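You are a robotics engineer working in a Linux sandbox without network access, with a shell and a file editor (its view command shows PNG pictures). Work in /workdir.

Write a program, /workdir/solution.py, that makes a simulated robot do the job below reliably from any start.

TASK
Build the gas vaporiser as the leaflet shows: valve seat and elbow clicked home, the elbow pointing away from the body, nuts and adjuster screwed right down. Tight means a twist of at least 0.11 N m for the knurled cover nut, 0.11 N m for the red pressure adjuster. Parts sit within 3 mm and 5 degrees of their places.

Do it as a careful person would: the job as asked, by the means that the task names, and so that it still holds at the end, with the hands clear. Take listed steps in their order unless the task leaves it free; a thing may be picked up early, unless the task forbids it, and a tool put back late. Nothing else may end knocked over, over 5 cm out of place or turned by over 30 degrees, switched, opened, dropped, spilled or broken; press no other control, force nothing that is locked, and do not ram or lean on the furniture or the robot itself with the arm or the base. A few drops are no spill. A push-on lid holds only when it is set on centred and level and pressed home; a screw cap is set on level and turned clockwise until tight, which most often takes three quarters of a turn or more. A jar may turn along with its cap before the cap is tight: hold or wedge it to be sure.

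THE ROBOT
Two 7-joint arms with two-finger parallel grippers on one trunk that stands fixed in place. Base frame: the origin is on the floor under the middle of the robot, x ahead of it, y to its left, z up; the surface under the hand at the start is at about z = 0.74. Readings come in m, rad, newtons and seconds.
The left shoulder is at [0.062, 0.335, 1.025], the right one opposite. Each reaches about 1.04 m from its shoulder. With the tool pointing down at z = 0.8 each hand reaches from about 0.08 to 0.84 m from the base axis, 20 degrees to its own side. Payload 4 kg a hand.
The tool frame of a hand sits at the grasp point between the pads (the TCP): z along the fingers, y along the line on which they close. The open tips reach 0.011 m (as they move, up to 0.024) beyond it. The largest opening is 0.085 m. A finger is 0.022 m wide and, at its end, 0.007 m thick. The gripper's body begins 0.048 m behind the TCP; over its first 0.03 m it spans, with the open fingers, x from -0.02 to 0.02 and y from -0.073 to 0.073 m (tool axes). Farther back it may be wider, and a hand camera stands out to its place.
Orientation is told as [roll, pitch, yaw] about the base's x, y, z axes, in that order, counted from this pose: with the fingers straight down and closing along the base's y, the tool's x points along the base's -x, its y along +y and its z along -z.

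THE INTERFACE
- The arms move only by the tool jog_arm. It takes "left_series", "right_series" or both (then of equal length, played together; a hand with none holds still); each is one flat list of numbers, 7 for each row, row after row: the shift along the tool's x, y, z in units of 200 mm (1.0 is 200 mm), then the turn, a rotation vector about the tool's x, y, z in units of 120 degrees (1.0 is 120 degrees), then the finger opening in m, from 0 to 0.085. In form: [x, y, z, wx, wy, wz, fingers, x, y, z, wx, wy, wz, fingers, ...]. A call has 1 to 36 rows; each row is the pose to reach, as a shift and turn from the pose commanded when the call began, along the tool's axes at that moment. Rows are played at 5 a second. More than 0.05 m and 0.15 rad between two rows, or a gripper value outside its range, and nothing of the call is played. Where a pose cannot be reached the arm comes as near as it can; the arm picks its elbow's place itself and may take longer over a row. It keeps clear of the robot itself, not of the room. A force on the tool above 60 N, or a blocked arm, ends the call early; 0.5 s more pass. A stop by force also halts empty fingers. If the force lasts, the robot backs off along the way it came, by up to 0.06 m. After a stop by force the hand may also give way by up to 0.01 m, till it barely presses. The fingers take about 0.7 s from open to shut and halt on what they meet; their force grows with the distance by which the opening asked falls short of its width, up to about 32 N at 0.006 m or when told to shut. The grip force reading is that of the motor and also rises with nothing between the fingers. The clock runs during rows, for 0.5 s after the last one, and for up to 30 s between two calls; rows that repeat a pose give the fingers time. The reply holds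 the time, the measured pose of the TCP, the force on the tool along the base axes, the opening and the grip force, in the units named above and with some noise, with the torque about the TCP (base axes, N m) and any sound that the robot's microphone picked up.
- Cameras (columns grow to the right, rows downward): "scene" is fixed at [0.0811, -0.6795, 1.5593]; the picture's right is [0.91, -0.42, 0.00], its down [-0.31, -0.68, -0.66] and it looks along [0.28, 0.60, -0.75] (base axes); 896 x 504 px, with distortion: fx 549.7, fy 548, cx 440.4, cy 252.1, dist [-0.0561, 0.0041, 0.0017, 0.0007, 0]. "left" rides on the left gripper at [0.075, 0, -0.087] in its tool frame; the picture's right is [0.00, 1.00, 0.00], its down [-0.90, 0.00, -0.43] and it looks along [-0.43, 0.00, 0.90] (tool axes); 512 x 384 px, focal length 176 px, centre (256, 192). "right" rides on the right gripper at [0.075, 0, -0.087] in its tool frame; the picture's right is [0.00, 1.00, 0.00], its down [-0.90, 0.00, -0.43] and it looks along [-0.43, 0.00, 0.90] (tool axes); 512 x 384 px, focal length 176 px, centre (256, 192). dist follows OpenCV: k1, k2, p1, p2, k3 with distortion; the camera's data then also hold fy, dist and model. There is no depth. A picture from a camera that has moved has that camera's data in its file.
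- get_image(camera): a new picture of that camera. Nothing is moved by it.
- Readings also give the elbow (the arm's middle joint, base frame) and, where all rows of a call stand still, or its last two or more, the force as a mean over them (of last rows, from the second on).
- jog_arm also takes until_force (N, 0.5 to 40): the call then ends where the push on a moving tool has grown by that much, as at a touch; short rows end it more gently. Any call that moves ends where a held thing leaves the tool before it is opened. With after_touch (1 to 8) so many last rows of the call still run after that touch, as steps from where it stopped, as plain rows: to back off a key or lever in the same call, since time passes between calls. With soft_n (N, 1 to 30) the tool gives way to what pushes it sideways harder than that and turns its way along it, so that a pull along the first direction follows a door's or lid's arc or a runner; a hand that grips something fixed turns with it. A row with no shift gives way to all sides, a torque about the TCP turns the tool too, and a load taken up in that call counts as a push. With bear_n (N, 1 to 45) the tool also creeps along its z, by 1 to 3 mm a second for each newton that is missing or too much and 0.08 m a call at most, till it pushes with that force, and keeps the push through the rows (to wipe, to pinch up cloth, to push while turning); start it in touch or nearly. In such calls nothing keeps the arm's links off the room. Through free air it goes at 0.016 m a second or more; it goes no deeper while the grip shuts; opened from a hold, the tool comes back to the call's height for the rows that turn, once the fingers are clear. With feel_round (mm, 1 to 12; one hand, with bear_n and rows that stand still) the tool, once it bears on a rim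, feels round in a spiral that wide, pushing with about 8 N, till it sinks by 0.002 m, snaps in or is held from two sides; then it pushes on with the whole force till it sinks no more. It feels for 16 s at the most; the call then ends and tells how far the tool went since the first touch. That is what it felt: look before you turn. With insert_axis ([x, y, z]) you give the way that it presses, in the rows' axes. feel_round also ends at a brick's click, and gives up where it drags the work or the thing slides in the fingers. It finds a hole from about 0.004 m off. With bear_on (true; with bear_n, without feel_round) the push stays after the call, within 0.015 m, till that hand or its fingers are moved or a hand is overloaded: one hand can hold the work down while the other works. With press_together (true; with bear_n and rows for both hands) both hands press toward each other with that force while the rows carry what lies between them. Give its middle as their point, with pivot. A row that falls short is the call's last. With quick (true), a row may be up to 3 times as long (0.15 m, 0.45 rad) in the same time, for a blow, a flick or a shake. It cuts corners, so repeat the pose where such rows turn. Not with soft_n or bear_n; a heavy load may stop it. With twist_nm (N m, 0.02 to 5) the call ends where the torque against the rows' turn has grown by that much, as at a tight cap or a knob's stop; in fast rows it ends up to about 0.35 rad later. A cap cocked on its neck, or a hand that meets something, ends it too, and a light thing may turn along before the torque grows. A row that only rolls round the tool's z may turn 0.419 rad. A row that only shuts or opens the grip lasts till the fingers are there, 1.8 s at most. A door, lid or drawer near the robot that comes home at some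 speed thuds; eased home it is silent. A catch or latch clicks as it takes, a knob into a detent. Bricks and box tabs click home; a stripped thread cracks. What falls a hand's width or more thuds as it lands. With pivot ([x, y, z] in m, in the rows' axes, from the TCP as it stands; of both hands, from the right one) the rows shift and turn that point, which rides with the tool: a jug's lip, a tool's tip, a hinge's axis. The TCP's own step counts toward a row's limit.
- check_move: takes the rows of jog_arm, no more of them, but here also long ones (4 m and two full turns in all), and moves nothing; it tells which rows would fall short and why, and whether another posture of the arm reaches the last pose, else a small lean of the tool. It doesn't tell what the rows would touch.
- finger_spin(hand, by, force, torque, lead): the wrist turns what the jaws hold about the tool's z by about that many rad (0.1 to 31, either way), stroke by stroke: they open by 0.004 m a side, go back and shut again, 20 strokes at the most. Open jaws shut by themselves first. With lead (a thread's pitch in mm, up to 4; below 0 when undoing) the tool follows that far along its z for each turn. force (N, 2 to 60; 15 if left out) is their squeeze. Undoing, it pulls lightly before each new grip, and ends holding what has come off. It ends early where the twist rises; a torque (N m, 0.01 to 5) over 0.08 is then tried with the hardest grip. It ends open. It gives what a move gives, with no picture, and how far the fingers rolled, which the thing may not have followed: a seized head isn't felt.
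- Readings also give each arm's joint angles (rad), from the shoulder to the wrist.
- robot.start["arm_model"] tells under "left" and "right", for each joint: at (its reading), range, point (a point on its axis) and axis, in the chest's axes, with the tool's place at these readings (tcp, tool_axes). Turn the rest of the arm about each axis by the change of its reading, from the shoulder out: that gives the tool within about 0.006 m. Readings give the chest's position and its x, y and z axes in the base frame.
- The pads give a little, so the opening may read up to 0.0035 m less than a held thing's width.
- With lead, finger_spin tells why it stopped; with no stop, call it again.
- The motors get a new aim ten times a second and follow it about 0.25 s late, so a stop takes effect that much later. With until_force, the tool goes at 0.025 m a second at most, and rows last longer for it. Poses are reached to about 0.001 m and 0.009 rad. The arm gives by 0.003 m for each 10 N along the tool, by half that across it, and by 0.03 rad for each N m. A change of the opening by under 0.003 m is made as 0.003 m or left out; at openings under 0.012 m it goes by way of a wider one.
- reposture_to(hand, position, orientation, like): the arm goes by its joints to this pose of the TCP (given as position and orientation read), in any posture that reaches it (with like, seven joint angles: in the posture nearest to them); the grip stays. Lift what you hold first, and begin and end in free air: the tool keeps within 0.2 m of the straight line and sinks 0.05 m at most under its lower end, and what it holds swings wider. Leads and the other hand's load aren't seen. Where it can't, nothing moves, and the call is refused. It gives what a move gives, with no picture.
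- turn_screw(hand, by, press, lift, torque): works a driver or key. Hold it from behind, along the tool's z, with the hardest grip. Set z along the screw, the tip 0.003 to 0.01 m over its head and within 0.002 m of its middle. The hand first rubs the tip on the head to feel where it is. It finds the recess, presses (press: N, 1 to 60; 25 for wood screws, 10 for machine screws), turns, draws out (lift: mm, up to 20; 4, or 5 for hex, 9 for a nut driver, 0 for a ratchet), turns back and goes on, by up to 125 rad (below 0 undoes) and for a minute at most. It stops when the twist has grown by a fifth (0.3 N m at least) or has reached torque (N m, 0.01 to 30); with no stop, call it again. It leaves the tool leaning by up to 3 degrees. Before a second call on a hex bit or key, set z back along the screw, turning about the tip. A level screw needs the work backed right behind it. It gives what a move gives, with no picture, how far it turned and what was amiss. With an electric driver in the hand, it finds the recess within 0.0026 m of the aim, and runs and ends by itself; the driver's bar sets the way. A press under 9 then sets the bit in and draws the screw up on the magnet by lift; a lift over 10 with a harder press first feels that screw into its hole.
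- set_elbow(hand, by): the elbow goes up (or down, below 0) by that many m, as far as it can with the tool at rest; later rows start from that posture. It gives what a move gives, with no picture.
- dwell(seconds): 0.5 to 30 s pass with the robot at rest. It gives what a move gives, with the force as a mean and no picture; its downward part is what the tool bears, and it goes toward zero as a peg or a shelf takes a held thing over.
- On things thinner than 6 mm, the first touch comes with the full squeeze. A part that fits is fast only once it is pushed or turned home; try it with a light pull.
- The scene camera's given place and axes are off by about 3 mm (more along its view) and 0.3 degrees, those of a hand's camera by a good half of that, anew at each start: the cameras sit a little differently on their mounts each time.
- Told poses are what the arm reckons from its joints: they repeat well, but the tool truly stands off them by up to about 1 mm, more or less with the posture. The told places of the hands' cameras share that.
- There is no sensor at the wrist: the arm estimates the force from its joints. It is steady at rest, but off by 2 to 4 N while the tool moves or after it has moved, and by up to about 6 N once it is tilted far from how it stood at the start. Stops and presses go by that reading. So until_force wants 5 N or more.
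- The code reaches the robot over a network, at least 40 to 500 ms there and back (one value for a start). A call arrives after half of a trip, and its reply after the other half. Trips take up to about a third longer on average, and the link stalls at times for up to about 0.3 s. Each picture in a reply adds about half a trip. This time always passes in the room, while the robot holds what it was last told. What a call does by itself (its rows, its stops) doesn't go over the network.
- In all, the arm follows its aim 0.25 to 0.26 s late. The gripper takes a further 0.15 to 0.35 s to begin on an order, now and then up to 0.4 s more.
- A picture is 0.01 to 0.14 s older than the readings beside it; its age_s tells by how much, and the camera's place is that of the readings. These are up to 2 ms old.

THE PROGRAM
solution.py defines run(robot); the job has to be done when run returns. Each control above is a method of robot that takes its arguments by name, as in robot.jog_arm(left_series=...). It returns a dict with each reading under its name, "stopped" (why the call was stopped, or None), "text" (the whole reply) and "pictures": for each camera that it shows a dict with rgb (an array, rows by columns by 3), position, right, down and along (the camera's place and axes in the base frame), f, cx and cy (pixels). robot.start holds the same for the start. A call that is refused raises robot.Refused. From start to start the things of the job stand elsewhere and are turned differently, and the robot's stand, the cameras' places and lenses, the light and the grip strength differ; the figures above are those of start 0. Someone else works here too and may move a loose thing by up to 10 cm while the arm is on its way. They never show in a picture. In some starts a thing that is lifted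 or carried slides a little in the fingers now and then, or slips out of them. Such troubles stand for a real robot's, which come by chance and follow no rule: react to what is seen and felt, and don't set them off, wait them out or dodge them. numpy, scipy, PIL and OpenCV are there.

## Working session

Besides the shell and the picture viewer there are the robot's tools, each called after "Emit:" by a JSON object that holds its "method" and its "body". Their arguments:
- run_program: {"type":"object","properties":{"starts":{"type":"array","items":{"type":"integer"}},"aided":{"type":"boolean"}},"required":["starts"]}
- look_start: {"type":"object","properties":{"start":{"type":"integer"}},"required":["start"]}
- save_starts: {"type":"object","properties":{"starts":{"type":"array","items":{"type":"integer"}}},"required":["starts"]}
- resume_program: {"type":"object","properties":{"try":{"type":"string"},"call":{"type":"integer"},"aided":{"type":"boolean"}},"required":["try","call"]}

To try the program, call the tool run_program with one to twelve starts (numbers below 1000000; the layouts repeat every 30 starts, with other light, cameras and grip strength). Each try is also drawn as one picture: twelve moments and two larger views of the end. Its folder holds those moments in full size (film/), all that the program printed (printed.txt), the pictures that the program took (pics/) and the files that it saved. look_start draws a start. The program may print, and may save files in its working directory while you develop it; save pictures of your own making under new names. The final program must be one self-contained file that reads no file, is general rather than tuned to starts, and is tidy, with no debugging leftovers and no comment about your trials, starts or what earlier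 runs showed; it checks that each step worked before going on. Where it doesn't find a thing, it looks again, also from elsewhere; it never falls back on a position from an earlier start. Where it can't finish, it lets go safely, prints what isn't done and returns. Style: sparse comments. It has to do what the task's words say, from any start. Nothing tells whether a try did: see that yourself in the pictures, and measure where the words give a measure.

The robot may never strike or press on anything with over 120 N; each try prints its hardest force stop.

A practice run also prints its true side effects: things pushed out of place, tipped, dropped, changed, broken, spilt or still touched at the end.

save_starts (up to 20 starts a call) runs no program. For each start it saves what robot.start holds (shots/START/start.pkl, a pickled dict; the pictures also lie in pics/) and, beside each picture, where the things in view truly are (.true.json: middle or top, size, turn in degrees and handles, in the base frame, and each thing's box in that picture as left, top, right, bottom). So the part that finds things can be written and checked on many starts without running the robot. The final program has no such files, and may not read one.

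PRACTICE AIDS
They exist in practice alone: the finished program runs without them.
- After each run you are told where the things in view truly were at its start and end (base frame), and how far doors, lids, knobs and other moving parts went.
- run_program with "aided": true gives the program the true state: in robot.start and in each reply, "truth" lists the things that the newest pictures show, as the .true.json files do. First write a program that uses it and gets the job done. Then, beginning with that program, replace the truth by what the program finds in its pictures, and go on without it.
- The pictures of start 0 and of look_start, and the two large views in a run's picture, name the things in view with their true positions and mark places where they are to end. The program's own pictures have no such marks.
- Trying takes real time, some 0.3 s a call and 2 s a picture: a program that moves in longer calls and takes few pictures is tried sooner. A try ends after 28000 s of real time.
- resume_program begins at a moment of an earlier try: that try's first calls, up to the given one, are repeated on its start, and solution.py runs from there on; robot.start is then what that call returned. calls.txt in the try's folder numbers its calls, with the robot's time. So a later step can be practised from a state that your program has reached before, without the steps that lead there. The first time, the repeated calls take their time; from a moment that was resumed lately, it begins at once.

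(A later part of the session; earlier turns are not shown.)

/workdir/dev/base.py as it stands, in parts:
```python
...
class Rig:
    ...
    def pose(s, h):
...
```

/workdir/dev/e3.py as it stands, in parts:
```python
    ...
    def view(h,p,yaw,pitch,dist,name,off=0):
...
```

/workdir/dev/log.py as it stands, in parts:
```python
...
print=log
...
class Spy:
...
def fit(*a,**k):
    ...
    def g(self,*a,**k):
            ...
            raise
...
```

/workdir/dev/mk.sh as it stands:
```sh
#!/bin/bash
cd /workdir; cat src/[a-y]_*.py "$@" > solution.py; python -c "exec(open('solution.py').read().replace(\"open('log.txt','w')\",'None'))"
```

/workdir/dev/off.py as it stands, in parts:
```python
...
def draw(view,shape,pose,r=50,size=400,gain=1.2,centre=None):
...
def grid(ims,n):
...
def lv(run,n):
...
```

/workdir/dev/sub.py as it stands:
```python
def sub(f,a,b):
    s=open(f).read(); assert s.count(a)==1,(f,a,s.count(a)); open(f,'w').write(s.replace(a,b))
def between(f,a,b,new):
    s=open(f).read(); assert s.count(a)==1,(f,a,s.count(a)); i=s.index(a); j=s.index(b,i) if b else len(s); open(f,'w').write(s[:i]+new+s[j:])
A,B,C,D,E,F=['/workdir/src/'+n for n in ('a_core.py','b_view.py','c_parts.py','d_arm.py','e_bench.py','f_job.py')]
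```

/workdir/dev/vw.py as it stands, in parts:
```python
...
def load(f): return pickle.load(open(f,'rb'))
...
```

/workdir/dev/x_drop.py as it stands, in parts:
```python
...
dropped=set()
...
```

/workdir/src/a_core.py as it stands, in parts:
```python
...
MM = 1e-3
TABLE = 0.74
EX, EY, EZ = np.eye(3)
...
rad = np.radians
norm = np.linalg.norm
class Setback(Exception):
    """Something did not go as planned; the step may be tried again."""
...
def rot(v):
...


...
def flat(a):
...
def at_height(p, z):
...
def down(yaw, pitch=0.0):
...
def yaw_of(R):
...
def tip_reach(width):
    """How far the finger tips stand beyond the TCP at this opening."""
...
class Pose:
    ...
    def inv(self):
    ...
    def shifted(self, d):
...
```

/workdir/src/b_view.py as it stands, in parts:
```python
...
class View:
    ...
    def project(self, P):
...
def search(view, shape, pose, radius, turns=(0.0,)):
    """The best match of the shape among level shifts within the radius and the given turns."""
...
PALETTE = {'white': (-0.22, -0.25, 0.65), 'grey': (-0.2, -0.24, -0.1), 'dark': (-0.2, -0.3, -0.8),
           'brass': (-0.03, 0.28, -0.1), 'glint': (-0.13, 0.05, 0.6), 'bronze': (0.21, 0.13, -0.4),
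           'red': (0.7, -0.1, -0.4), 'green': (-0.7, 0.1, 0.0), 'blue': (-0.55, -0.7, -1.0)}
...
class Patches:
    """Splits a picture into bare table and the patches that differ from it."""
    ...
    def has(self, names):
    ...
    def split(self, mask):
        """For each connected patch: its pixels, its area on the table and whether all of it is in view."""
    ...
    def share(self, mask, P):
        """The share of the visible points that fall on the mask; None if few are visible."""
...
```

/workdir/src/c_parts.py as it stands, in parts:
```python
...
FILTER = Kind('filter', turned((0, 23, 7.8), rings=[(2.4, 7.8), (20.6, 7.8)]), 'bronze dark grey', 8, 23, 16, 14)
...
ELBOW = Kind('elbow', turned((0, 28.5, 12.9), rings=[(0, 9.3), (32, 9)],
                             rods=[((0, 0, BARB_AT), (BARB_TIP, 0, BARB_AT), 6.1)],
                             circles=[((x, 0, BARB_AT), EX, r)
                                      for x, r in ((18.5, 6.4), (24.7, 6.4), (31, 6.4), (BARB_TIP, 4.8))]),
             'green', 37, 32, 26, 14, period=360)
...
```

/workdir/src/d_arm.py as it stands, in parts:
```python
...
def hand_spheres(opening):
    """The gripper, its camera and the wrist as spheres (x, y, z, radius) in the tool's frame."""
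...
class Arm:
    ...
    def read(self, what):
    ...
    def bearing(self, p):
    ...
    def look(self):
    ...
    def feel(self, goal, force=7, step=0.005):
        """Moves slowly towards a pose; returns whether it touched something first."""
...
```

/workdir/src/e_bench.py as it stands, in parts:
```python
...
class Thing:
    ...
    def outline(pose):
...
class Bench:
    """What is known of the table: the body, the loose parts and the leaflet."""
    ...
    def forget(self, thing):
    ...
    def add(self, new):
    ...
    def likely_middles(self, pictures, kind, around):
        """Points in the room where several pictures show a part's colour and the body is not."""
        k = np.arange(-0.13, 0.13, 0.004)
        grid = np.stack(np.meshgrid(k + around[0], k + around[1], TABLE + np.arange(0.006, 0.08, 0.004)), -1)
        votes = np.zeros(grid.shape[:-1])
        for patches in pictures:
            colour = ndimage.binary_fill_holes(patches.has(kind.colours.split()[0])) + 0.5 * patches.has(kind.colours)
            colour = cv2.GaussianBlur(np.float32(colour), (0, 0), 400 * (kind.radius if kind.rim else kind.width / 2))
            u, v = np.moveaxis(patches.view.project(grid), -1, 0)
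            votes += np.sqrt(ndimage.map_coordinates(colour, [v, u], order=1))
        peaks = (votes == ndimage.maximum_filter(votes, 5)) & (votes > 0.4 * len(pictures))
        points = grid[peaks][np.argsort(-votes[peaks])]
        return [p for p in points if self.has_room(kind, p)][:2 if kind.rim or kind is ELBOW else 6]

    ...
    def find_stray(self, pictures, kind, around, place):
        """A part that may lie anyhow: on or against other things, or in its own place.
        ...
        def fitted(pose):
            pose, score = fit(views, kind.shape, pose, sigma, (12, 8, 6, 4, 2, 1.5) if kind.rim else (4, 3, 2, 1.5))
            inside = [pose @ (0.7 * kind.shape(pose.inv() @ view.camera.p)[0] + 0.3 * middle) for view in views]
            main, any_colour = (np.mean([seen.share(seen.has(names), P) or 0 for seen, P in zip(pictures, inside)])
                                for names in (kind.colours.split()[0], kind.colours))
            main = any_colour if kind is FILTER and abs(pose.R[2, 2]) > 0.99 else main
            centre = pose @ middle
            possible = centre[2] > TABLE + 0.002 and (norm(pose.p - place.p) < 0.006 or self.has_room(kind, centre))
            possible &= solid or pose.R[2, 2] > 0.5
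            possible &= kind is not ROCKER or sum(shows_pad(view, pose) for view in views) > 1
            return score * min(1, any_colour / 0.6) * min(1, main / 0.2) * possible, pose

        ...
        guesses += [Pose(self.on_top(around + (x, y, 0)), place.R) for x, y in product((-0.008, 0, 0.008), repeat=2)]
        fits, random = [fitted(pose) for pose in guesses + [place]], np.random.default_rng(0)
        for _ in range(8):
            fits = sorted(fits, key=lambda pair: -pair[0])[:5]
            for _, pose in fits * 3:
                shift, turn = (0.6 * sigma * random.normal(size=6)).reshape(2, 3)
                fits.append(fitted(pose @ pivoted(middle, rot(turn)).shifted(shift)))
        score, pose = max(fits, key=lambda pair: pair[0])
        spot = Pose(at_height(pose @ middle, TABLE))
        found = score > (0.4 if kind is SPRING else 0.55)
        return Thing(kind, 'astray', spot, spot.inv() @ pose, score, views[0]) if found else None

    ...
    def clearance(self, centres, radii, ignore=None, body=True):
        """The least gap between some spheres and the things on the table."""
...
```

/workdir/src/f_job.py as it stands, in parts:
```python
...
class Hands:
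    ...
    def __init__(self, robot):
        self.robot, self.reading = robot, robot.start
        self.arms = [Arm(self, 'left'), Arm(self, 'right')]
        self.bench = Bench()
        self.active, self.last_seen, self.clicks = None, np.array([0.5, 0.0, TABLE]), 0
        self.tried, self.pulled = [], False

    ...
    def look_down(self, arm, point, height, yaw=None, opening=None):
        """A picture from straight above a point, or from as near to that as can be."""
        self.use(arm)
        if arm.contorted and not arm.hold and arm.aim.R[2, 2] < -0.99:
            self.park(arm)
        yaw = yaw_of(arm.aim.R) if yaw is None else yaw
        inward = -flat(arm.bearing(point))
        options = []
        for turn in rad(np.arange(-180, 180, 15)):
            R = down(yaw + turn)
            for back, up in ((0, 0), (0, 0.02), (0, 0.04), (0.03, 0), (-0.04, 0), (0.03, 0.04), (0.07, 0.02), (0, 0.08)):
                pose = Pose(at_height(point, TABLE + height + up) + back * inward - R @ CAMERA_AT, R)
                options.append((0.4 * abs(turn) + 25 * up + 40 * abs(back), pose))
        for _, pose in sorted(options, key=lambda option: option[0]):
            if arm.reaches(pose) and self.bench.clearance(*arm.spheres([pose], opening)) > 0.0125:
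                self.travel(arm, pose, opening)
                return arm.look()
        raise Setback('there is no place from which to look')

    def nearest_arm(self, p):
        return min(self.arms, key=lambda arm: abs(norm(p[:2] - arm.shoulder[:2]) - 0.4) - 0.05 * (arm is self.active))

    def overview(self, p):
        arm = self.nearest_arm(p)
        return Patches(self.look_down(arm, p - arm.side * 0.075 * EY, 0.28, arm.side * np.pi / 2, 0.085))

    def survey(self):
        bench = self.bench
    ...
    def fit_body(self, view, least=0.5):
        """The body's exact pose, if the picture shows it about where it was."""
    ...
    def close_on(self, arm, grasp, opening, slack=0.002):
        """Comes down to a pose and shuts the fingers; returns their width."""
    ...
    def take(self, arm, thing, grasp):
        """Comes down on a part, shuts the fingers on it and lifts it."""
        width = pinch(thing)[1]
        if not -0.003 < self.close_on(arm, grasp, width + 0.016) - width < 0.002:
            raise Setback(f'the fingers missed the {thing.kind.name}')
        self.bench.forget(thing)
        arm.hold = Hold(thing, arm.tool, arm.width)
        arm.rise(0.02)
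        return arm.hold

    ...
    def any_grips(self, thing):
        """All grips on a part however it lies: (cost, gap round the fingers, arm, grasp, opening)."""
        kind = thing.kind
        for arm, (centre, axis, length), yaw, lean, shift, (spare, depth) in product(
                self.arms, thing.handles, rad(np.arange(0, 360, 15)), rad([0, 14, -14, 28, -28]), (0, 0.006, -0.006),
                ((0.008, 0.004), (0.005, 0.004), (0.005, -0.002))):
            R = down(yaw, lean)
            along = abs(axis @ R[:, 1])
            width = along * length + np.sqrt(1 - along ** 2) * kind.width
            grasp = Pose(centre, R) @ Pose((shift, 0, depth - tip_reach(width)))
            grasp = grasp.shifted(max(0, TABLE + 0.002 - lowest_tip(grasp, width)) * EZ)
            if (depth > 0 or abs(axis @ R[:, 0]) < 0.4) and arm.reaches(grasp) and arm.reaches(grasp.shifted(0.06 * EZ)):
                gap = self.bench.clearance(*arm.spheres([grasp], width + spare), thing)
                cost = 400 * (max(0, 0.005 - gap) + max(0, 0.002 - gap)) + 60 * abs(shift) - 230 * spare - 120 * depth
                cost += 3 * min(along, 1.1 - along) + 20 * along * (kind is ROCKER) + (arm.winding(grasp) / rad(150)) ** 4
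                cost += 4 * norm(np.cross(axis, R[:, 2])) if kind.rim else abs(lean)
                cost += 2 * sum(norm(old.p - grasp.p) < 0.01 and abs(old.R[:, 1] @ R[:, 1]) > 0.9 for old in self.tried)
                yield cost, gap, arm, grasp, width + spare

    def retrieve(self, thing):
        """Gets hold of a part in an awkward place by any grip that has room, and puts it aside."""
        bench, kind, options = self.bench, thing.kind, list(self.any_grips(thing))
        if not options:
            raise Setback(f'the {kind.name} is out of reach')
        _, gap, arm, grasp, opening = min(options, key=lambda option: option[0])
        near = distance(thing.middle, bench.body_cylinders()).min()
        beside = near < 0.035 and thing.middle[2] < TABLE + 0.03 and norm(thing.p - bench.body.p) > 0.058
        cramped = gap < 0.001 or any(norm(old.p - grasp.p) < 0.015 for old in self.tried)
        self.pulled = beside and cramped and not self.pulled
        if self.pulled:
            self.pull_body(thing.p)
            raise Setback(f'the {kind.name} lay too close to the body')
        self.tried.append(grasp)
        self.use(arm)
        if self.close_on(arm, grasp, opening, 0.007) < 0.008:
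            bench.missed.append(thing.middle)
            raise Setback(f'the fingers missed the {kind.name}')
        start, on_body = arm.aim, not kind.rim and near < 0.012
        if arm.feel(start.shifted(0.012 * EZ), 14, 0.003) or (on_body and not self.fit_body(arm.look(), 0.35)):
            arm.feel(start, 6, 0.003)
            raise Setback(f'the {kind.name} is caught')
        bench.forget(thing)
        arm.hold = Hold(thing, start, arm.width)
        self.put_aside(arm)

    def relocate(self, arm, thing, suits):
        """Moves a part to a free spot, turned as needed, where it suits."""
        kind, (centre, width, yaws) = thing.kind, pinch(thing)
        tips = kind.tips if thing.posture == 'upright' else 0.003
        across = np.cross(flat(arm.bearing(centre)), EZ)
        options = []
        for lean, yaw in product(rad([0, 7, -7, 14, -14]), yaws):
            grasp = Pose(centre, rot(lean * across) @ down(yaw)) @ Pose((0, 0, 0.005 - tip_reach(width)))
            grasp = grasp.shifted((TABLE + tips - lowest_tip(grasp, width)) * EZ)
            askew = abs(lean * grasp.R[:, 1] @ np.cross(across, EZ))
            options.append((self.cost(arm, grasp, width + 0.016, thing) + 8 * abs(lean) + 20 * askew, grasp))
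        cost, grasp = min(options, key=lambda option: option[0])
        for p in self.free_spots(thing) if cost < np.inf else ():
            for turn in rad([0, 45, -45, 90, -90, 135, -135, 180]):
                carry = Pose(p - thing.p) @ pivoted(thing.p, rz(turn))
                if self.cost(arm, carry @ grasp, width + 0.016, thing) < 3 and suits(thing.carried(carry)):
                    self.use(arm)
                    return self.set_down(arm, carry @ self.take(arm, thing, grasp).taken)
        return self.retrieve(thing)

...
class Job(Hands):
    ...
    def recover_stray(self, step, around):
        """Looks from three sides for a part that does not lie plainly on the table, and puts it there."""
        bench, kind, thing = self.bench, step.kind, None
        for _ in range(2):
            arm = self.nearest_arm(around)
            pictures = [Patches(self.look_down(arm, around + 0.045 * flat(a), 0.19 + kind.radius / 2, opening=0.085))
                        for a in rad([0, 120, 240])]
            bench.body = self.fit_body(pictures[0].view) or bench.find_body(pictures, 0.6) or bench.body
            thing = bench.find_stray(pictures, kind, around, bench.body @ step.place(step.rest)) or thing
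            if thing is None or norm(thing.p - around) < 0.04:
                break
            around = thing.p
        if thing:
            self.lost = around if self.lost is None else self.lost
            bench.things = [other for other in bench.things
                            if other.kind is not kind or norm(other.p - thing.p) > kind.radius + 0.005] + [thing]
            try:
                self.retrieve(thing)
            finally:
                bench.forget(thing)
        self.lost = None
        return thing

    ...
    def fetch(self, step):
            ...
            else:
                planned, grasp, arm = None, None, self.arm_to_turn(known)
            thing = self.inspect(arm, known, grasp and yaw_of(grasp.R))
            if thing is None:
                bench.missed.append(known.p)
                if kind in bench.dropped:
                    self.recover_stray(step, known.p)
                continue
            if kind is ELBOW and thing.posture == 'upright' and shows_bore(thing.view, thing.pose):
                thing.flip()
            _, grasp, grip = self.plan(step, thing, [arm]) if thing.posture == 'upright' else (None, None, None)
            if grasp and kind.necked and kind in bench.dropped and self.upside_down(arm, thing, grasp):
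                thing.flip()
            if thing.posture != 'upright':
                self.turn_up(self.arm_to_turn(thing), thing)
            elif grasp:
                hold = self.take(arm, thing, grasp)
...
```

```bash
cd /workdir; for d in runs/027*; do echo "$d: $(grep -c 'forced drop' $d/log.txt) drops, $(grep -c pull_body $d/log.txt) pulls, $(grep -h 'FAILED\|Error\|Traceback' $d/log.txt $d/printed.txt | head -2 | cut -c1-110 | tr '\n' '|')"; done; tail -12 runs/027_start93/log.txt | cut -c1-170; tail -5 runs/027_start93/printed.txt | cut -c1-200;  tail -5 runs/027_start96/printed.txt | cut -c1-200
```

```text
runs/027_start90: 11 drops, 2 pulls, 
runs/027_start91: 11 drops, 0 pulls, 
runs/027_start92: 9 drops, 1 pulls, NOTE FAILED adjuster the fingers missed the adjuster|
runs/027_start93: 1 drops, 0 pulls, NOTE FAILED filter there is no place from which to look|
runs/027_start94: 11 drops, 1 pulls, 
runs/027_start95: 10 drops, 1 pulls, NOTE FAILED adjuster the adjuster was not found|
runs/027_start96: 5 drops, 1 pulls, NOTE FAILED spring seat the fingers missed the spring seat|
runs/027_start97: 11 drops, 0 pulls, 
runs/027_start98: 11 drops, 0 pulls, 
runs/027_start99: 2 drops, 0 pulls, NOTE FAILED valve seat a finger came down on something|
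Trying again: there is no place from which to look
== 196.0 filter
Trying again: there is no place from which to look
== 196.0 filter
Trying again: there is no place from which to look
== 196.0 filter
Trying again: there is no place from which to look
== 196.0 filter
Trying again: there is no place from which to look
NOTE FAILED filter there is no place from which to look
Not done: filter, valve seat, rocker, diaphragm, spring, spring seat, cover, nut, nut, nut, nut, adjuster, elbow (there is no place from which to look)
END 200.0 done 0 real 699
```

```bash
cd /workdir; sed -n 8,22p runs/027_start93/log.txt | cut -c1-190; echo; grep -n "forced drop" -A40 runs/027_start96/log.txt | tail -42 | grep -v "hand v\|body v\|==" | cut -c1-170 | head -24
```

```text
    hand v16 (4.4 0.0 38.3) d(-0.1 0.2 1.0)
NOTE forced drop at (39.2 -34.6 109.6)
  NOTE fell_in False
Trying again: forced
== 109.9 filter
    body v18 d(-0.1 0.5 0.1) 0.1 s0.90
  NOTE stray filter v18 None truth(25.6 -5.1 18.0) tilt90
  inspect left None v21 for filter upright [ 0.478 -0.024] s0.23 v4 err(-18.1 -43.1) tilt90
    body v22 d(-0.1 -0.3 0.3) -0.0 s0.86
  NOTE stray filter v22 None truth(25.3 -5.0 18.0) tilt90
  inspect left None v26 for filter lying [ 0.238 -0.148] s0.39 v25 err(-258.3 -167.3) tilt90
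Trying again: there is no place from which to look
== 196.0 filter
Trying again: there is no place from which to look
== 196.0 filter

101:NOTE forced drop at (56.3 34.5 124.6)
102-  NOTE fell_in False
103-Trying again: forced
107-  sits True v71 d(0.4 -1.0) 0.0 s0.73 truth (-0.5 0.5) foot 42 tilt 0 yaw 3
108-  inspect left spring seat upright [0.666 0.057] s0.79 v72 err(-1.4 -0.3) tilt180
109-  relocate
110-Trying again: the fingers missed the spring seat
112-  inspect left spring seat upright [0.665 0.058] s0.80 v73 err(-1.6 0.1) tilt180
113-  relocate
114-Trying again: the fingers missed the spring seat
116-  inspect left spring seat upright [0.666 0.06 ] s0.80 v74 err(-0.7 -0.5) tilt180
117-  relocate
118-Trying again: the fingers missed the spring seat
120-  inspect left spring seat upright [0.668 0.061] s0.79 v75 err(-1.4 -0.1) tilt180
121-  relocate
122-Trying again: the fingers missed the spring seat
124-  inspect left spring seat upright [0.668 0.061] s0.85 v76
125-  relocate
126-Trying again: the fingers missed the spring seat
128-  inspect left spring seat upright [0.668 0.061] s0.80 v77 err(-0.6 -0.8) tilt180
129-  relocate
130-Trying again: the fingers missed the spring seat
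132-  inspect left spring seat upright [0.668 0.06 ] s0.80 v78 err(-0.6 -0.5) tilt180
133-  relocate
```

```bash
cd /workdir; f(){ n=$(grep -n "forced drop" runs/027_start$1/log.txt | tail -1 | cut -d: -f1); tail -n +$n runs/027_start$1/log.txt | grep -v "hand v\|body v\|==\|fell_in" | cut -c1-150 | head -$2; echo; }; f 92 16; f 95 10; f 99 16; grep -n "above 60\|force on the tool r\|force on the tool w" runs/027_start98/trace.txt | cut -c1-220 | head -3
```

```text
NOTE forced drop at (53.6 -50.6 102.4)
Trying again: forced
  inspect right nut lying [ 0.453 -0.039] s0.62 v135 err(-0.1 0.9) tilt90
  turn_up
  relocate
  NOTE retrieve
  NOTE pull_body
Trying again: the nut lay too close to the body
  inspect left nut lying [ 0.453 -0.04 ] s0.71 v137 err(0.4 0.1) tilt90
  turn_up
  relocate
  NOTE retrieve
  set_down
  inspect right nut lying [ 0.421 -0.101] s0.63 v139 err(-1.1 0.9) tilt90
  turn_up
  set_down

NOTE forced drop at (-88.8 2.2 117.4)
Trying again: forced
  NOTE stray adjuster v187 None truth(-88.3 -230.6 -681.0) tilt90
  NOTE stray adjuster v212 None truth(-94.1 -228.4 -681.0) tilt90
  NOTE pull_body
Trying again: the adjuster was not found
  NOTE stray adjuster v238 None truth(-126.4 -228.7 -681.0) tilt90
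Trying again: the adjuster was not found
  NOTE stray adjuster v263 None truth(-127.5 -228.0 -681.0) tilt90
Trying again: the adjuster was not found

NOTE forced drop at (52.0 -10.0 103.5)
Trying again: forced
  NOTE stray valve seat v32 s0.84 at(31.4 3.4 18.2) tilt177 truth(32.1 2.7 18.0) tilt180
  NOTE retrieve
Trying again: a finger came down on something
  NOTE stray valve seat v36 s0.82 at(31.5 3.3 17.6) tilt179 truth(32.1 2.7 18.0) tilt180
  NOTE retrieve
Trying again: a finger came down on something
  NOTE stray valve seat v40 s0.85 at(31.6 3.7 18.5) tilt178 truth(32.2 3.1 18.0) tilt180
  NOTE retrieve
Trying again: a finger came down on something
  NOTE stray valve seat v44 s0.83 at(31.5 3.5 18.0) tilt178 truth(32.2 2.8 18.0) tilt180
  NOTE retrieve
Trying again: a finger came down on something
  NOTE stray valve seat v48 s0.83 at(31.4 3.4 17.8) tilt178 truth(32.1 3.8 18.0) tilt180
  NOTE retrieve
```

```bash
cd /workdir; tail -40 runs/027_start92/log.txt | grep -v "hand v\|body v\|==\|fell_in" | cut -c1-150 | head -12; grep -n "Trying" runs/027_start92/log.txt | tail -12 | cut -c1-80 | awk -F: '{print $3}' | uniq -c; grep -n "stopped\|Trying" runs/027_start98/log.txt | grep -v forced | cut -c1-200; awk -F'[|]' '$2 ~ /force/ && $2 !~ /as much as was asked/' runs/027_start98/trace.txt | cut -c1-260; echo; grep "valve_seat.*until_force': 8" runs/027_start99/trace.txt | sed -E 's/ q\[[^]]*\]//; s/\|.*//' | cut -c1-170 | tail -9
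```

```text
  upside_down False
    foot (46.0 -45.9 55.7) True
      1525.8 finger_spin  0.08 fingers rolled: 2.304 / strokes: 2 | body -89 0.74 nut -18 0.796
  inspect right adjuster upright [ 0.601 -0.032] s0.50 v155 err(-1.3 -0.1) tilt180
Trying again: the fingers missed the adjuster
  inspect right adjuster upright [ 0.602 -0.031] s0.45 v156
Trying again: the fingers missed the adjuster
  inspect right adjuster upright [ 0.601 -0.032] s0.49 v157 err(0.1 0.1) tilt180
Trying again: the fingers missed the adjuster
  inspect right adjuster upright [ 0.6   -0.032] s0.41 v158
Trying again: the fingers missed the adjuster
  inspect right adjuster upright [ 0.601 -0.033] s0.42 v159 err(-0.2 -0.9) tilt180
      1  forced
      1  the nut lay too close to the body
     10  the fingers missed the adjuster
210:Trying again: the right arm was stopped: stopped in row 2 (right hand): the force on the tool passed its limit at 69 N (the readings are from after the stop); the commanded pose is now the measure
212:Trying again: the right arm was stopped: stopped in row 2 (right hand): the force on the tool passed its limit at 76 N (the readings are from after the stop); the commanded pose is now the measure
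241:Trying again: the fingers missed the nut
249:Trying again: there is no place from which to look
256:Trying again: a finger came down on something
677 1447.0 nut jog_arm {} right [0.4521, -0.0221, 0.8141] [0.002, 0.016, -2.883] F[-1.8, 1.4, -1.9] w0.0185 q[0.7, 0.7, 0.0, 1.7, -0.0, 0.8, -0.4] | stops so far: 1, the hardest at 69 N / stopped in row 2 (right hand): the force on the tool passed its limit at
681 1450.7 nut jog_arm {} right [0.4487, -0.0234, 0.8139] [0.0, 0.005, -2.883] F[-2.8, -0.2, -2.4] w0.0185 q[0.7, 0.7, 0.0, 1.7, -0.0, 0.8, -0.4] | stops so far: 2, the hardest at 76 N / stopped in row 2 (right hand): the force on the tool passed its limit at 

148 343.8 valve_seat jog_arm {'until_force': 8} right [0.4584, 0.0689, 0.803] [-0.002, 0.003, -1.571] F[-2.4, 0.4, -0.3] w0.0244 
160 375.6 valve_seat jog_arm {'until_force': 8} left [0.4554, 0.0739, 0.8003] [0.002, -0.003, 2.097] F[-0.1, 1.5, 1.9] w0.0212 
171 408.0 valve_seat jog_arm {'until_force': 8} left [0.4582, 0.0693, 0.7934] [-0.003, -0.243, 1.573] F[0.3, 0.4, 4.2] w0.0244 
183 449.3 valve_seat jog_arm {'until_force': 8} right [0.462, 0.0795, 0.7972] [0.002, -0.242, -1.832] F[-2.7, -0.9, -1.7] w0.0244 
196 490.9 valve_seat jog_arm {'until_force': 8} left [0.4552, 0.074, 0.8003] [0.0, -0.002, 2.092] F[0.1, 0.9, 1.5] w0.0212 
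209 533.9 valve_seat jog_arm {'until_force': 8} right [0.4586, 0.068, 0.803] [-0.002, -0.002, -1.569] F[-1.9, -0.4, 0.2] w0.0244 
222 577.6 valve_seat jog_arm {'until_force': 8} right [0.4628, 0.0786, 0.7997] [0.002, -0.246, -1.831] F[-0.4, -0.4, 1.6] w0.0244 
237 624.9 valve_seat jog_arm {'until_force': 8} right [0.4582, 0.0704, 0.7981] [0.004, 0.241, -2.096] F[-1.7, -0.7, 0.7] w0.0212 
252 671.6 valve_seat jog_arm {'until_force': 8} right [0.4543, 0.0802, 0.7943] [0.007, -0.487, -1.054] F[0.6, 0.0, 0.1] w0.0212 
```

```bash
cd /workdir; sed -n 1,14p dev/stray.py | cut -c1-220; grep -n "def lv" -A12 dev/off.py | cut -c1-200
```

```text
exec(open('/workdir/dev/off.py').read())
NAMES={'filter':'bronze filter thimble','valve seat':'brass valve seat','rocker':'valve rocker','diaphragm':'orange bossed diaphragm','spring':'blue main spring','spring seat':'nylon spring seat','cover':'black tower cov
def cases(pattern,kinds=None):
    """distinct true stray states with their pictures"""
    seen=set()
    for r in sorted(glob.glob('/workdir/runs/'+pattern)):
        run=r.split('/')[-1]
        try: S=pickle.load(open(r+'/strays.pkl','rb'))
        except FileNotFoundError: continue
        for s in S:
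            if kinds and s['kind'] not in kinds: continue
            V=[lv(run,n) for n in s['views']]; b=V[0].b; kind=KN[s['kind']]
            done=[b.body@st.place(st.home+kind.height/2).p for st in b.done if st.kind is kind]
            T=[t for v in V for t in v.d['truth'] if t['name']==NAMES[kind.name] and all(norm(np.array(t['centre'])-p)>0.012 for p in done)]
45:def lv(run,n):
46-    d=pickle.load(open(glob.glob(f'/workdir/runs/{run}*/views/{n:03d}.pkl')[0],'rb')); d['pic']['rgb']=cv2.imdecode(d['png'],1)
47-    v=View(d['pic'],d['w']['h'],d['mount']); v.d=d; v.n=n
48-    b=Bench(); b.done=[STEPS[i] for i in d['done']]; b.body=d['body'] and Pose(*d['body']); b.leaflet=d['leaflet'] and (Pose(*d['leaflet'][:2]),d['leaflet'][2]); v.b=b
49-    return v
50-KN={k.name:k for k in KINDS}
```

```bash
cd /workdir; cat > /tmp/t.py <<'EOF'
exec(open('/workdir/dev/stray.py').read())
ims=[]
for run,ns in (('027_start99',(32,33,34)),('027_start93',(18,19,20))):
  for n in ns:
    v=lv(run,n); ims.append(draw(v,None,v.b.body,r=62,size=420,gain=1.3,centre=v.b.body@(0,0,0.03)))
cv2.imwrite('/workdir/v/a.png',grid(ims,3))
v=lv('027_start99',32); b=v.b
c=b.body@np.array((32,3,18))*1; c=b.body@(np.array((32,3,18))*MM)
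res=[]
for yaw,lean,roll,shift,(spare,depth) in product(rad(np.arange(0,180,7.5)),rad([0,14,-14,28,-28]),rad([0,8,-8]),np.arange(-9,10,3)*MM,((0.005,0.004),(0.005,-0.002),(0.004,-0.004))):
    R=b.body.R@down(yaw,lean)@rot(roll*EX); w=0.016; g=Pose(c,R)@Pose((shift,0,depth-tip_reach(w))); L=hand_spheres(w+spare)
    res.append((round(b.clearance(g@L[:,:3],L[:,3])/MM,1),*np.degrees([yaw,lean,roll]).round(),round(shift/MM),spare/MM,depth/MM))
res.sort(reverse=True)
for r in res[:5]: print(*r)
print(*[r for r in res if r[3]==0 and r[4] in (0,6,-6) and r[1]%15==0 and r[5]==5][0])
EOF
python /tmp/t.py
```

```text
1.4 0.0 14.0 -8.0 0 4.0 -4.0
0.5 7.0 0.0 -8.0 9 4.0 -4.0
0.3 172.0 -14.0 8.0 0 4.0 -4.0
0.3 0.0 0.0 -8.0 3 4.0 -4.0
0.2 7.0 0.0 -8.0 6 4.0 -4.0
-2.6 0.0 0.0 0.0 6 5.0 -2.0
```

View /workdir/v/a.png

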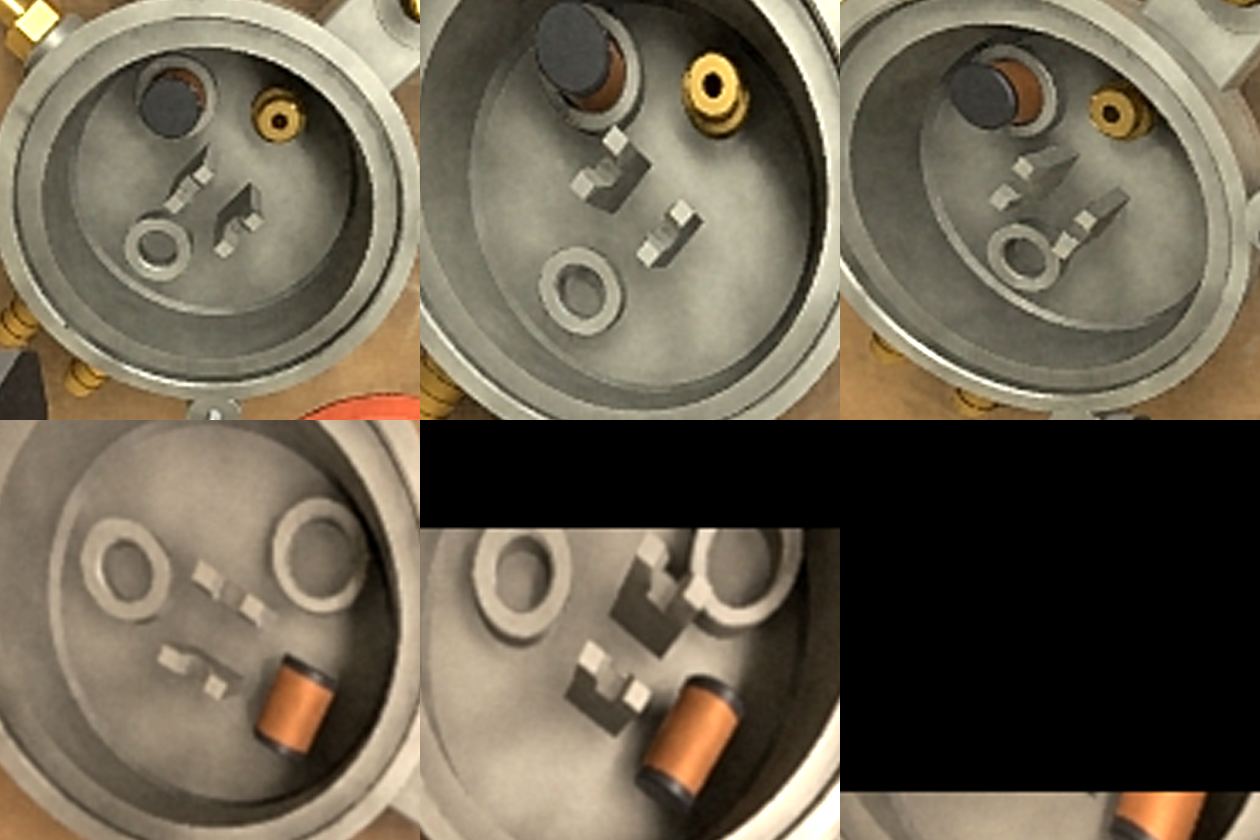

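```bash
cd /workdir; cat > /tmp/t.py <<'EOF'
exec(open('/workdir/dev/stray.py').read())
V=[lv('027_start93',n) for n in (18,19,20)]; b=V[0].b; P=[Patches(v) for v in V]
c=b.body@(np.array((25.6,-5.1,18))*MM)
for p in P:
    u,v=np.round(p.view.project(c)).astype(int); print(u,v, list(PALETTE)[p.colour[max(v,0),u]], p.odd[max(v,0),u], p.view.rgb[max(v,0),u], np.median(p.view.rgb[p.bare],0))
print([ (b.body.inv()@p*1000).round() for p in b.likely_middles(P,FILTER,c)])
EOF
python /tmp/t.py; sed -n 196,212p runs/027_start98/log.txt | cut -c1-150; awk '$1>=672 && $1<=677' runs/027_start98/trace.txt | sed -E 's/ q\[[^]]*\]//; s/\|.*\|\|/ /' | cut -c1-170
```

```text
237 116 bronze True [175 107  61] [162. 119.  79.]
316 64 bronze True [180 111  65] [146. 105.  67.]
231 1 bronze False [217 137  80] [162. 118.  78.]
[array([28., -7., 14.]), array([ -12., -136.,    6.]), array([  36., -135.,   14.]), array([   7., -100.,   50.]), array([  19., -119.,    6.]), array([ -13., -108.,    6.])]
  inspect right nut upright [ 0.496 -0.265] s0.77 v145 err(0.7 0.4) tilt0
  upside_down False
    hand v147 (-0.3 0.0 27.6) d(-0.4 -0.1 0.7)
NOTE forced drop at (-6.0 65.7 116.2)
  NOTE fell_in False
Trying again: forced
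== 1379.1 nut
    body v149 d(2.1 1.8 0.3) -1.0 s0.66
  NOTE stray nut v149 s0.55 at(-45.0 -47.0 66.5) tilt163 truth(-43.9 -49.5 62.0) tilt0
    body v152 d(-2.3 -1.7 1.2) 1.8 s0.75
  NOTE stray nut v152 None truth(-47.2 -45.8 62.0) tilt0
  NOTE retrieve
    body v155 d(-0.5 2.4 0.5) -1.2 s0.66
  set_down
Trying again: the right arm was stopped: stopped in row 2 (right hand): the force on the tool passed its limit at 69 N (the readings are from after th
  set_down
Trying again: the right arm was stopped: stopped in row 2 (right hand): the force on the tool passed its limit at 76 N (the readings are from after th
672 1442.2 nut jog_arm {'until_force': 14} right [0.5112, 0.0501, 0.8363] [-0.002, 0.0, -2.883] F[1.8, -0.2, -9.0] w0.0187 | 
674 1443.4 nut jog_arm {} right [0.5108, 0.0502, 0.8496] [-0.003, 0.0, -2.883] F[0.9, 0.3, -8.1] w0.0187   inhand (-2.8 -0.4 25.6) tilt 11 z [0.815, 0.833]
675 1444.6 nut jog_arm {} right [0.4498, -0.0252, 0.8497] [-0.002, 0.0, -2.882] F[1.1, 2.0, -6.8] w0.0185   inhand (-2.9 0.1 26.7) tilt 11 z [0.814, 0.832]
676 1445.8 nut jog_arm {} right [0.4523, -0.0222, 0.8139] [0.002, 0.014, -2.881] F[-2.4, -1.7, 29.3] w0.0185   inhand (-5.8 0.4 11.8) tilt 0 z [0.795, 0.808]
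677 1447.0 nut jog_arm {} right [0.4521, -0.0221, 0.8141] [0.002, 0.016, -2.883] F[-1.8, 1.4, -1.9] w0.0185   inhand (-5.6 0.5 12.0) tilt 0 z [0.796, 0.809]
```

```bash
cd /workdir; cat >> /tmp/t.py <<'EOF'
S=pickle.load(open('runs/027_start93/strays.pkl','rb'))[0]
import types
src=open('src/e_bench.py').read().replace("        spot = Pose(at_height(pose @ middle, TABLE))","        print(round(score,2),(self.body.inv()@(pose@middle)*1000).round(),pose.R[2,2].round(2),fit(views,kind.shape,pose,sigma,(1.5,))[1]); self.pose=pose\n        spot = Pose(at_height(pose @ middle, TABLE))")
exec(src); b2=Bench(); b2.__dict__.update(b.__dict__)
b2.find_stray(P,FILTER,S['around'],Pose(*S['place']))
b2.find_stray(P[:2],FILTER,S['around'],Pose(*S['place']))
cv2.imwrite('v/a.png',grid([draw(v,FILTER.shape,b2.pose,r=25,size=300,centre=c) for v in V],3))
EOF
python /tmp/t.py | tail -2
```

```text
0.53 [ 37. -47.  52.] 0.99 0.5251928554777564
0.77 [25. -6. 17.] 0.04 0.7734806350468566
```

```bash
cd /workdir; cat > /tmp/e.py <<'EOF'
exec(open('dev/sub.py').read())
sub(E,"""            main, any_colour = (np.mean([seen.share(seen.has(names), P) or 0 for seen, P in zip(pictures, inside)])
                                for names in (kind.colours.split()[0], kind.colours))
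""","""            shares = [[seen.share(seen.has(names), P) for names in (kind.colours.split()[0], kind.colours)]
                      for seen, P in zip(pictures, inside)]
            shares = [pair for pair in shares if None not in pair]
            main, any_colour = np.mean(shares, axis=0) if len(shares) > 1 else (0, 0)
""")
sub(F,"""        return min(self.arms, key=lambda arm: abs(norm(p[:2] - arm.shoulder[:2]) - 0.4) - 0.05 * (arm is self.active))

    def overview(self, p):
        arm = self.nearest_arm(p)
""","""        return min(self.arms, key=lambda arm: abs(norm(p[:2] - arm.shoulder[:2]) - 0.4) - 0.05 * (arm is self.active)
                   + max(0, -arm.side * arm.bearing(p) - 0.95))

    def overview(self, p):
        p = np.clip(p, (0.32, -0.55, TABLE), (0.66, 0.5, TABLE))
        arm = self.nearest_arm(p)
""")
sub(F,"""            for back, up in ((0, 0), (0, 0.02), (0, 0.04), (0.03, 0), (-0.04, 0), (0.03, 0.04), (0.07, 0.02), (0, 0.08)):
""","""            for back, up in product((0, 0.03, -0.04, 0.07, -0.08, 0.12), (0, 0.02, 0.04, 0.08)):
""")
sub(F,"""        tips = kind.tips if thing.posture == 'upright' else 0.003
""","""        tips = kind.tips if kind.rim else 0.003
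""")
sub(F,"""        if not -0.003 < self.close_on(arm, grasp, width + 0.016) - width < 0.002:
            raise Setback(f'the fingers missed the {thing.kind.name}')
        self.bench.forget(thing)
""","""        self.misses += 1
        if not -0.003 < self.close_on(arm, grasp, width + 0.016) - width < 0.002:
            self.bench.dropped.add(thing.kind)
            raise Setback(f'the fingers missed the {thing.kind.name}')
        self.misses = 0
        self.bench.forget(thing)
""")
sub(F,"self.tried, self.pulled = [], False","self.tried, self.pulled, self.misses = [], False, 0")
sub(F,"""            if kind is ELBOW and thing.posture == 'upright' and shows_bore""","""            if self.misses > 1:
                self.misses = 0
                self.retrieve(thing)
                continue
            if kind is ELBOW and thing.posture == 'upright' and shows_bore""")
sub(F,"""            pictures = [Patches(self.look_down(arm, around + 0.045 * flat(a), 0.19 + kind.radius / 2, opening=0.085))
                        for a in rad([0, 120, 240])]
""","""            pictures = [Patches(self.look_down(arm, around + 0.045 * flat(a) + 0.03 * flat(yaw_of(arm.aim.R) + np.pi),
                                               0.19 + kind.radius / 2, opening=0.085)) for a in rad([0, 120, 240])]
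""")
sub(F,"""        kind = thing.kind
        for arm, (centre, axis, length), yaw, lean, shift, (spare, depth) in product(
                self.arms, thing.handles, rad(np.arange(0, 360, 15)), rad([0, 14, -14, 28, -28]), (0, 0.006, -0.006),
                ((0.008, 0.004), (0.005, 0.004), (0.005, -0.002))):
            R = down(yaw, lean)
""","""        kind = thing.kind
        leans = rad([(0, 0), (14, 0), (-14, 0), (28, 0), (-28, 0), *product((0, 14, -14), (8, -8))])
        for arm, (centre, axis, length), yaw, (lean, cant), shift, (spare, depth) in product(
                self.arms, thing.handles, rad(np.arange(0, 360, 15)), leans, (0, 0.006, -0.006),
                ((0.008, 0.004), (0.005, 0.004), (0.004, -0.0035))):
            R = down(yaw, lean) @ rot(cant * EX)
""")
sub(F,"if kind.rim else abs(lean)\n","if kind.rim else abs(lean) + 4 * abs(cant)\n")
sub(F,"""        if arm.feel(start.shifted(0.012 * EZ), 14, 0.003) or (on_body and not self.fit_body(arm.look(), 0.35)):
""","""        caught = arm.feel(start.shifted(0.012 * EZ), 14, 0.003)
        if caught or (on_body and (arm.read('contact_force')[2] < -7 or not self.fit_body(arm.look(), 0.35))):
""")
EOF
python /tmp/e.py; grep -n "cam\b" dev/t12.py | head -3; python /tmp/t.py | tail -2; cat dev/t12.py | cut -c1-200; grep -n "above\b.*look_down\|look_down(" src/f_job.py | wc -l
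```

```text
0.53 [ 37. -47.  52.] 0.99 0.5251928554777564
0.77 [25. -6. 17.] 0.04 0.7734806350468566
exec(open('/workdir/dev/stray.py').read())
import time
kinds=sys.argv[2].split(',') if len(sys.argv)>2 and sys.argv[2] else None
for run,s,V,b,kind,t in cases(sys.argv[1],kinds):
    t0=time.time(); P=[Patches(v) for v in V]
    r=b.find_stray(P,kind,s['around'],Pose(*s['place']))
    c=b.body.inv()@np.array(t['centre'])
    out=f"{run} v{V[0].n} {kind.name[:9]:9} true{np.round(c/MM).astype(int)} t{t['tilt']:.0f} | "
    if r:
        m=r.pose@(0,0,kind.height/2); out+=f"s{r.score:.2f} err{norm(m-t['centre'])/MM:.0f} t{np.degrees(np.arccos(r.pose.R[2,2])):.0f}"+(f" at{np.round(b.body.inv()@m/MM).astype(int)}" if norm(m-t['c
    print(out,f'{time.time()-t0:.0f}s',flush=True)
9
```

```bash
cd /workdir; cat >> /tmp/t.py <<'EOF'
print(fit(V,FILTER.shape,b2.pose,[4e-3]*3+[.3,.3,0],(4,3,2,1.5))[1],[round(fit([v],FILTER.shape,b2.pose,[1e-5]*3+[0,0,0],(1.5,))[1],2) for v in V],[len(v.outline(FILTER.shape,b2.pose)[0]) for v in V])
print([ (b.body.inv()@p*1000).round().tolist() for p in b2.likely_middles(P,FILTER,S['around'])], (b.body.inv()@S['around']*1000).round())
EOF
python /tmp/t.py | tail -2
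```

```text
0.7502598749322388 [0.74, 0.8, 0.6] [116, 116, 64]
[[-19.0, -154.0, 30.0], [-27.0, -167.0, 14.0], [-16.0, -138.0, 6.0], [37.0, -141.0, 6.0], [7.0, -102.0, 46.0], [16.0, -117.0, 6.0]] [ 39. -35.   0.]
```

```bash
cd /workdir; cat > /tmp/e.py <<'EOF'
exec(open('dev/sub.py').read())
sub(E,"""        points = grid[peaks][np.argsort(-votes[peaks])]
""","""        points = grid[peaks][np.argsort(8 * norm((grid[peaks] - around)[:, :2], axis=1) - votes[peaks])]
""")
EOF
(python dev/t12.py '02[237]*' > /tmp/before.txt 2>&1 &) ; sleep 5; python /tmp/e.py; timeout 560 python dev/t12.py '02[237]*' > /tmp/after.txt 2>&1; wc -l /tmp/before.txt /tmp/after.txt
```

```text
  44 /tmp/before.txt
  43 /tmp/after.txt
  87 total
```

```bash
cd /workdir; sleep 20; pkill -f t12.py; python - <<'EOF'
import re
a=open('/tmp/before.txt').read().splitlines(); b=open('/tmp/after.txt').read().splitlines()
def st(l):
    m=re.search(r'err(\d+)',l); return 'none' if not m else 'ok' if int(m.group(1))<=4 else 'BAD'
import collections
print(collections.Counter(map(st,a)),collections.Counter(map(st,b)))
for x,y in zip(a,b):
    if st(x)!=st(y) or st(y)!='ok': print(y[:100],'<-',st(x))
EOF
```

```text
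Counter({'ok': 30, 'BAD': 12, 'none': 4}) Counter({'ok': 28, 'BAD': 11, 'none': 4})
022_start40 v22 filter    true[-34 101   8] t90 | s0.64 err86 t5 at[14 29 16] 12s <- BAD
022_start42 v152 elbow     true[  -4 -176   16] t0 | s0.70 err12 t1 at[ -16 -173   16] 20s <- BAD
022_start44 v131 cover     true[-52  62  53] t38 |  13s <- none
022_start44 v363 adjuster  true[24 21 54] t90 | s0.62 err7 t90 7s <- BAD
022_start44 v498 elbow     true[-37  26  55] t30 | s0.73 err11 t29 at[-41  17  61] 19s <- BAD
022_start46 v134 diaphragm true[-179 -144    9] t0 |  7s <- none
022_start46 v266 cover     true[-79  85  50] t34 | s0.60 err118 t3 at[ 0 -1 63] 12s <- BAD
022_start46 v332 nut       true[ 10 -34  19] t90 | s0.62 err92 t76 at[69 10 74] 13s <- BAD
022_start46 v349 nut       true[29 -3 16] t0 |  14s <- none
022_start47 v18 filter    true[26 49 55] t0 | s0.71 err1 t0 13s <- BAD
022_start47 v26 filter    true[42 71  8] t90 | s0.65 err54 t3 at[13 28 23] 8s <- BAD
022_start47 v167 adjuster  true[157  27  11] t180 | s0.70 err9 t2 at[157  26   2] 9s <- BAD
022_start47 v207 elbow     true[-29 -35  66] t0 | s0.67 err11 t0 at[-32 -24  66] 19s <- BAD
022_start48 v30 valve sea true[-29   0  24] t102 | s0.63 err8 t6 at[-27   0  16] 14s <- BAD
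022_start48 v50 rocker    true[-114  -42   11] t90 |  18s <- none
022_start49 v189 elbow     true[ 201 -132   11] t90 | s0.78 err11 t89 at[ 197 -122   14] 28s <- BAD
```

```bash
cd /workdir; bash dev/mk.sh; python -m pyflakes solution.py 2>&1 | head; awk 'length>125' solution.py | wc -l; grep -c "" solution.py; grep -n "truth\|open(\|DEV" solution.py | head; mkdir -p /workdir/keep; cp solution.py keep/v1.py
```

```text
python3.13: No module named pyflakes
0
1910
```

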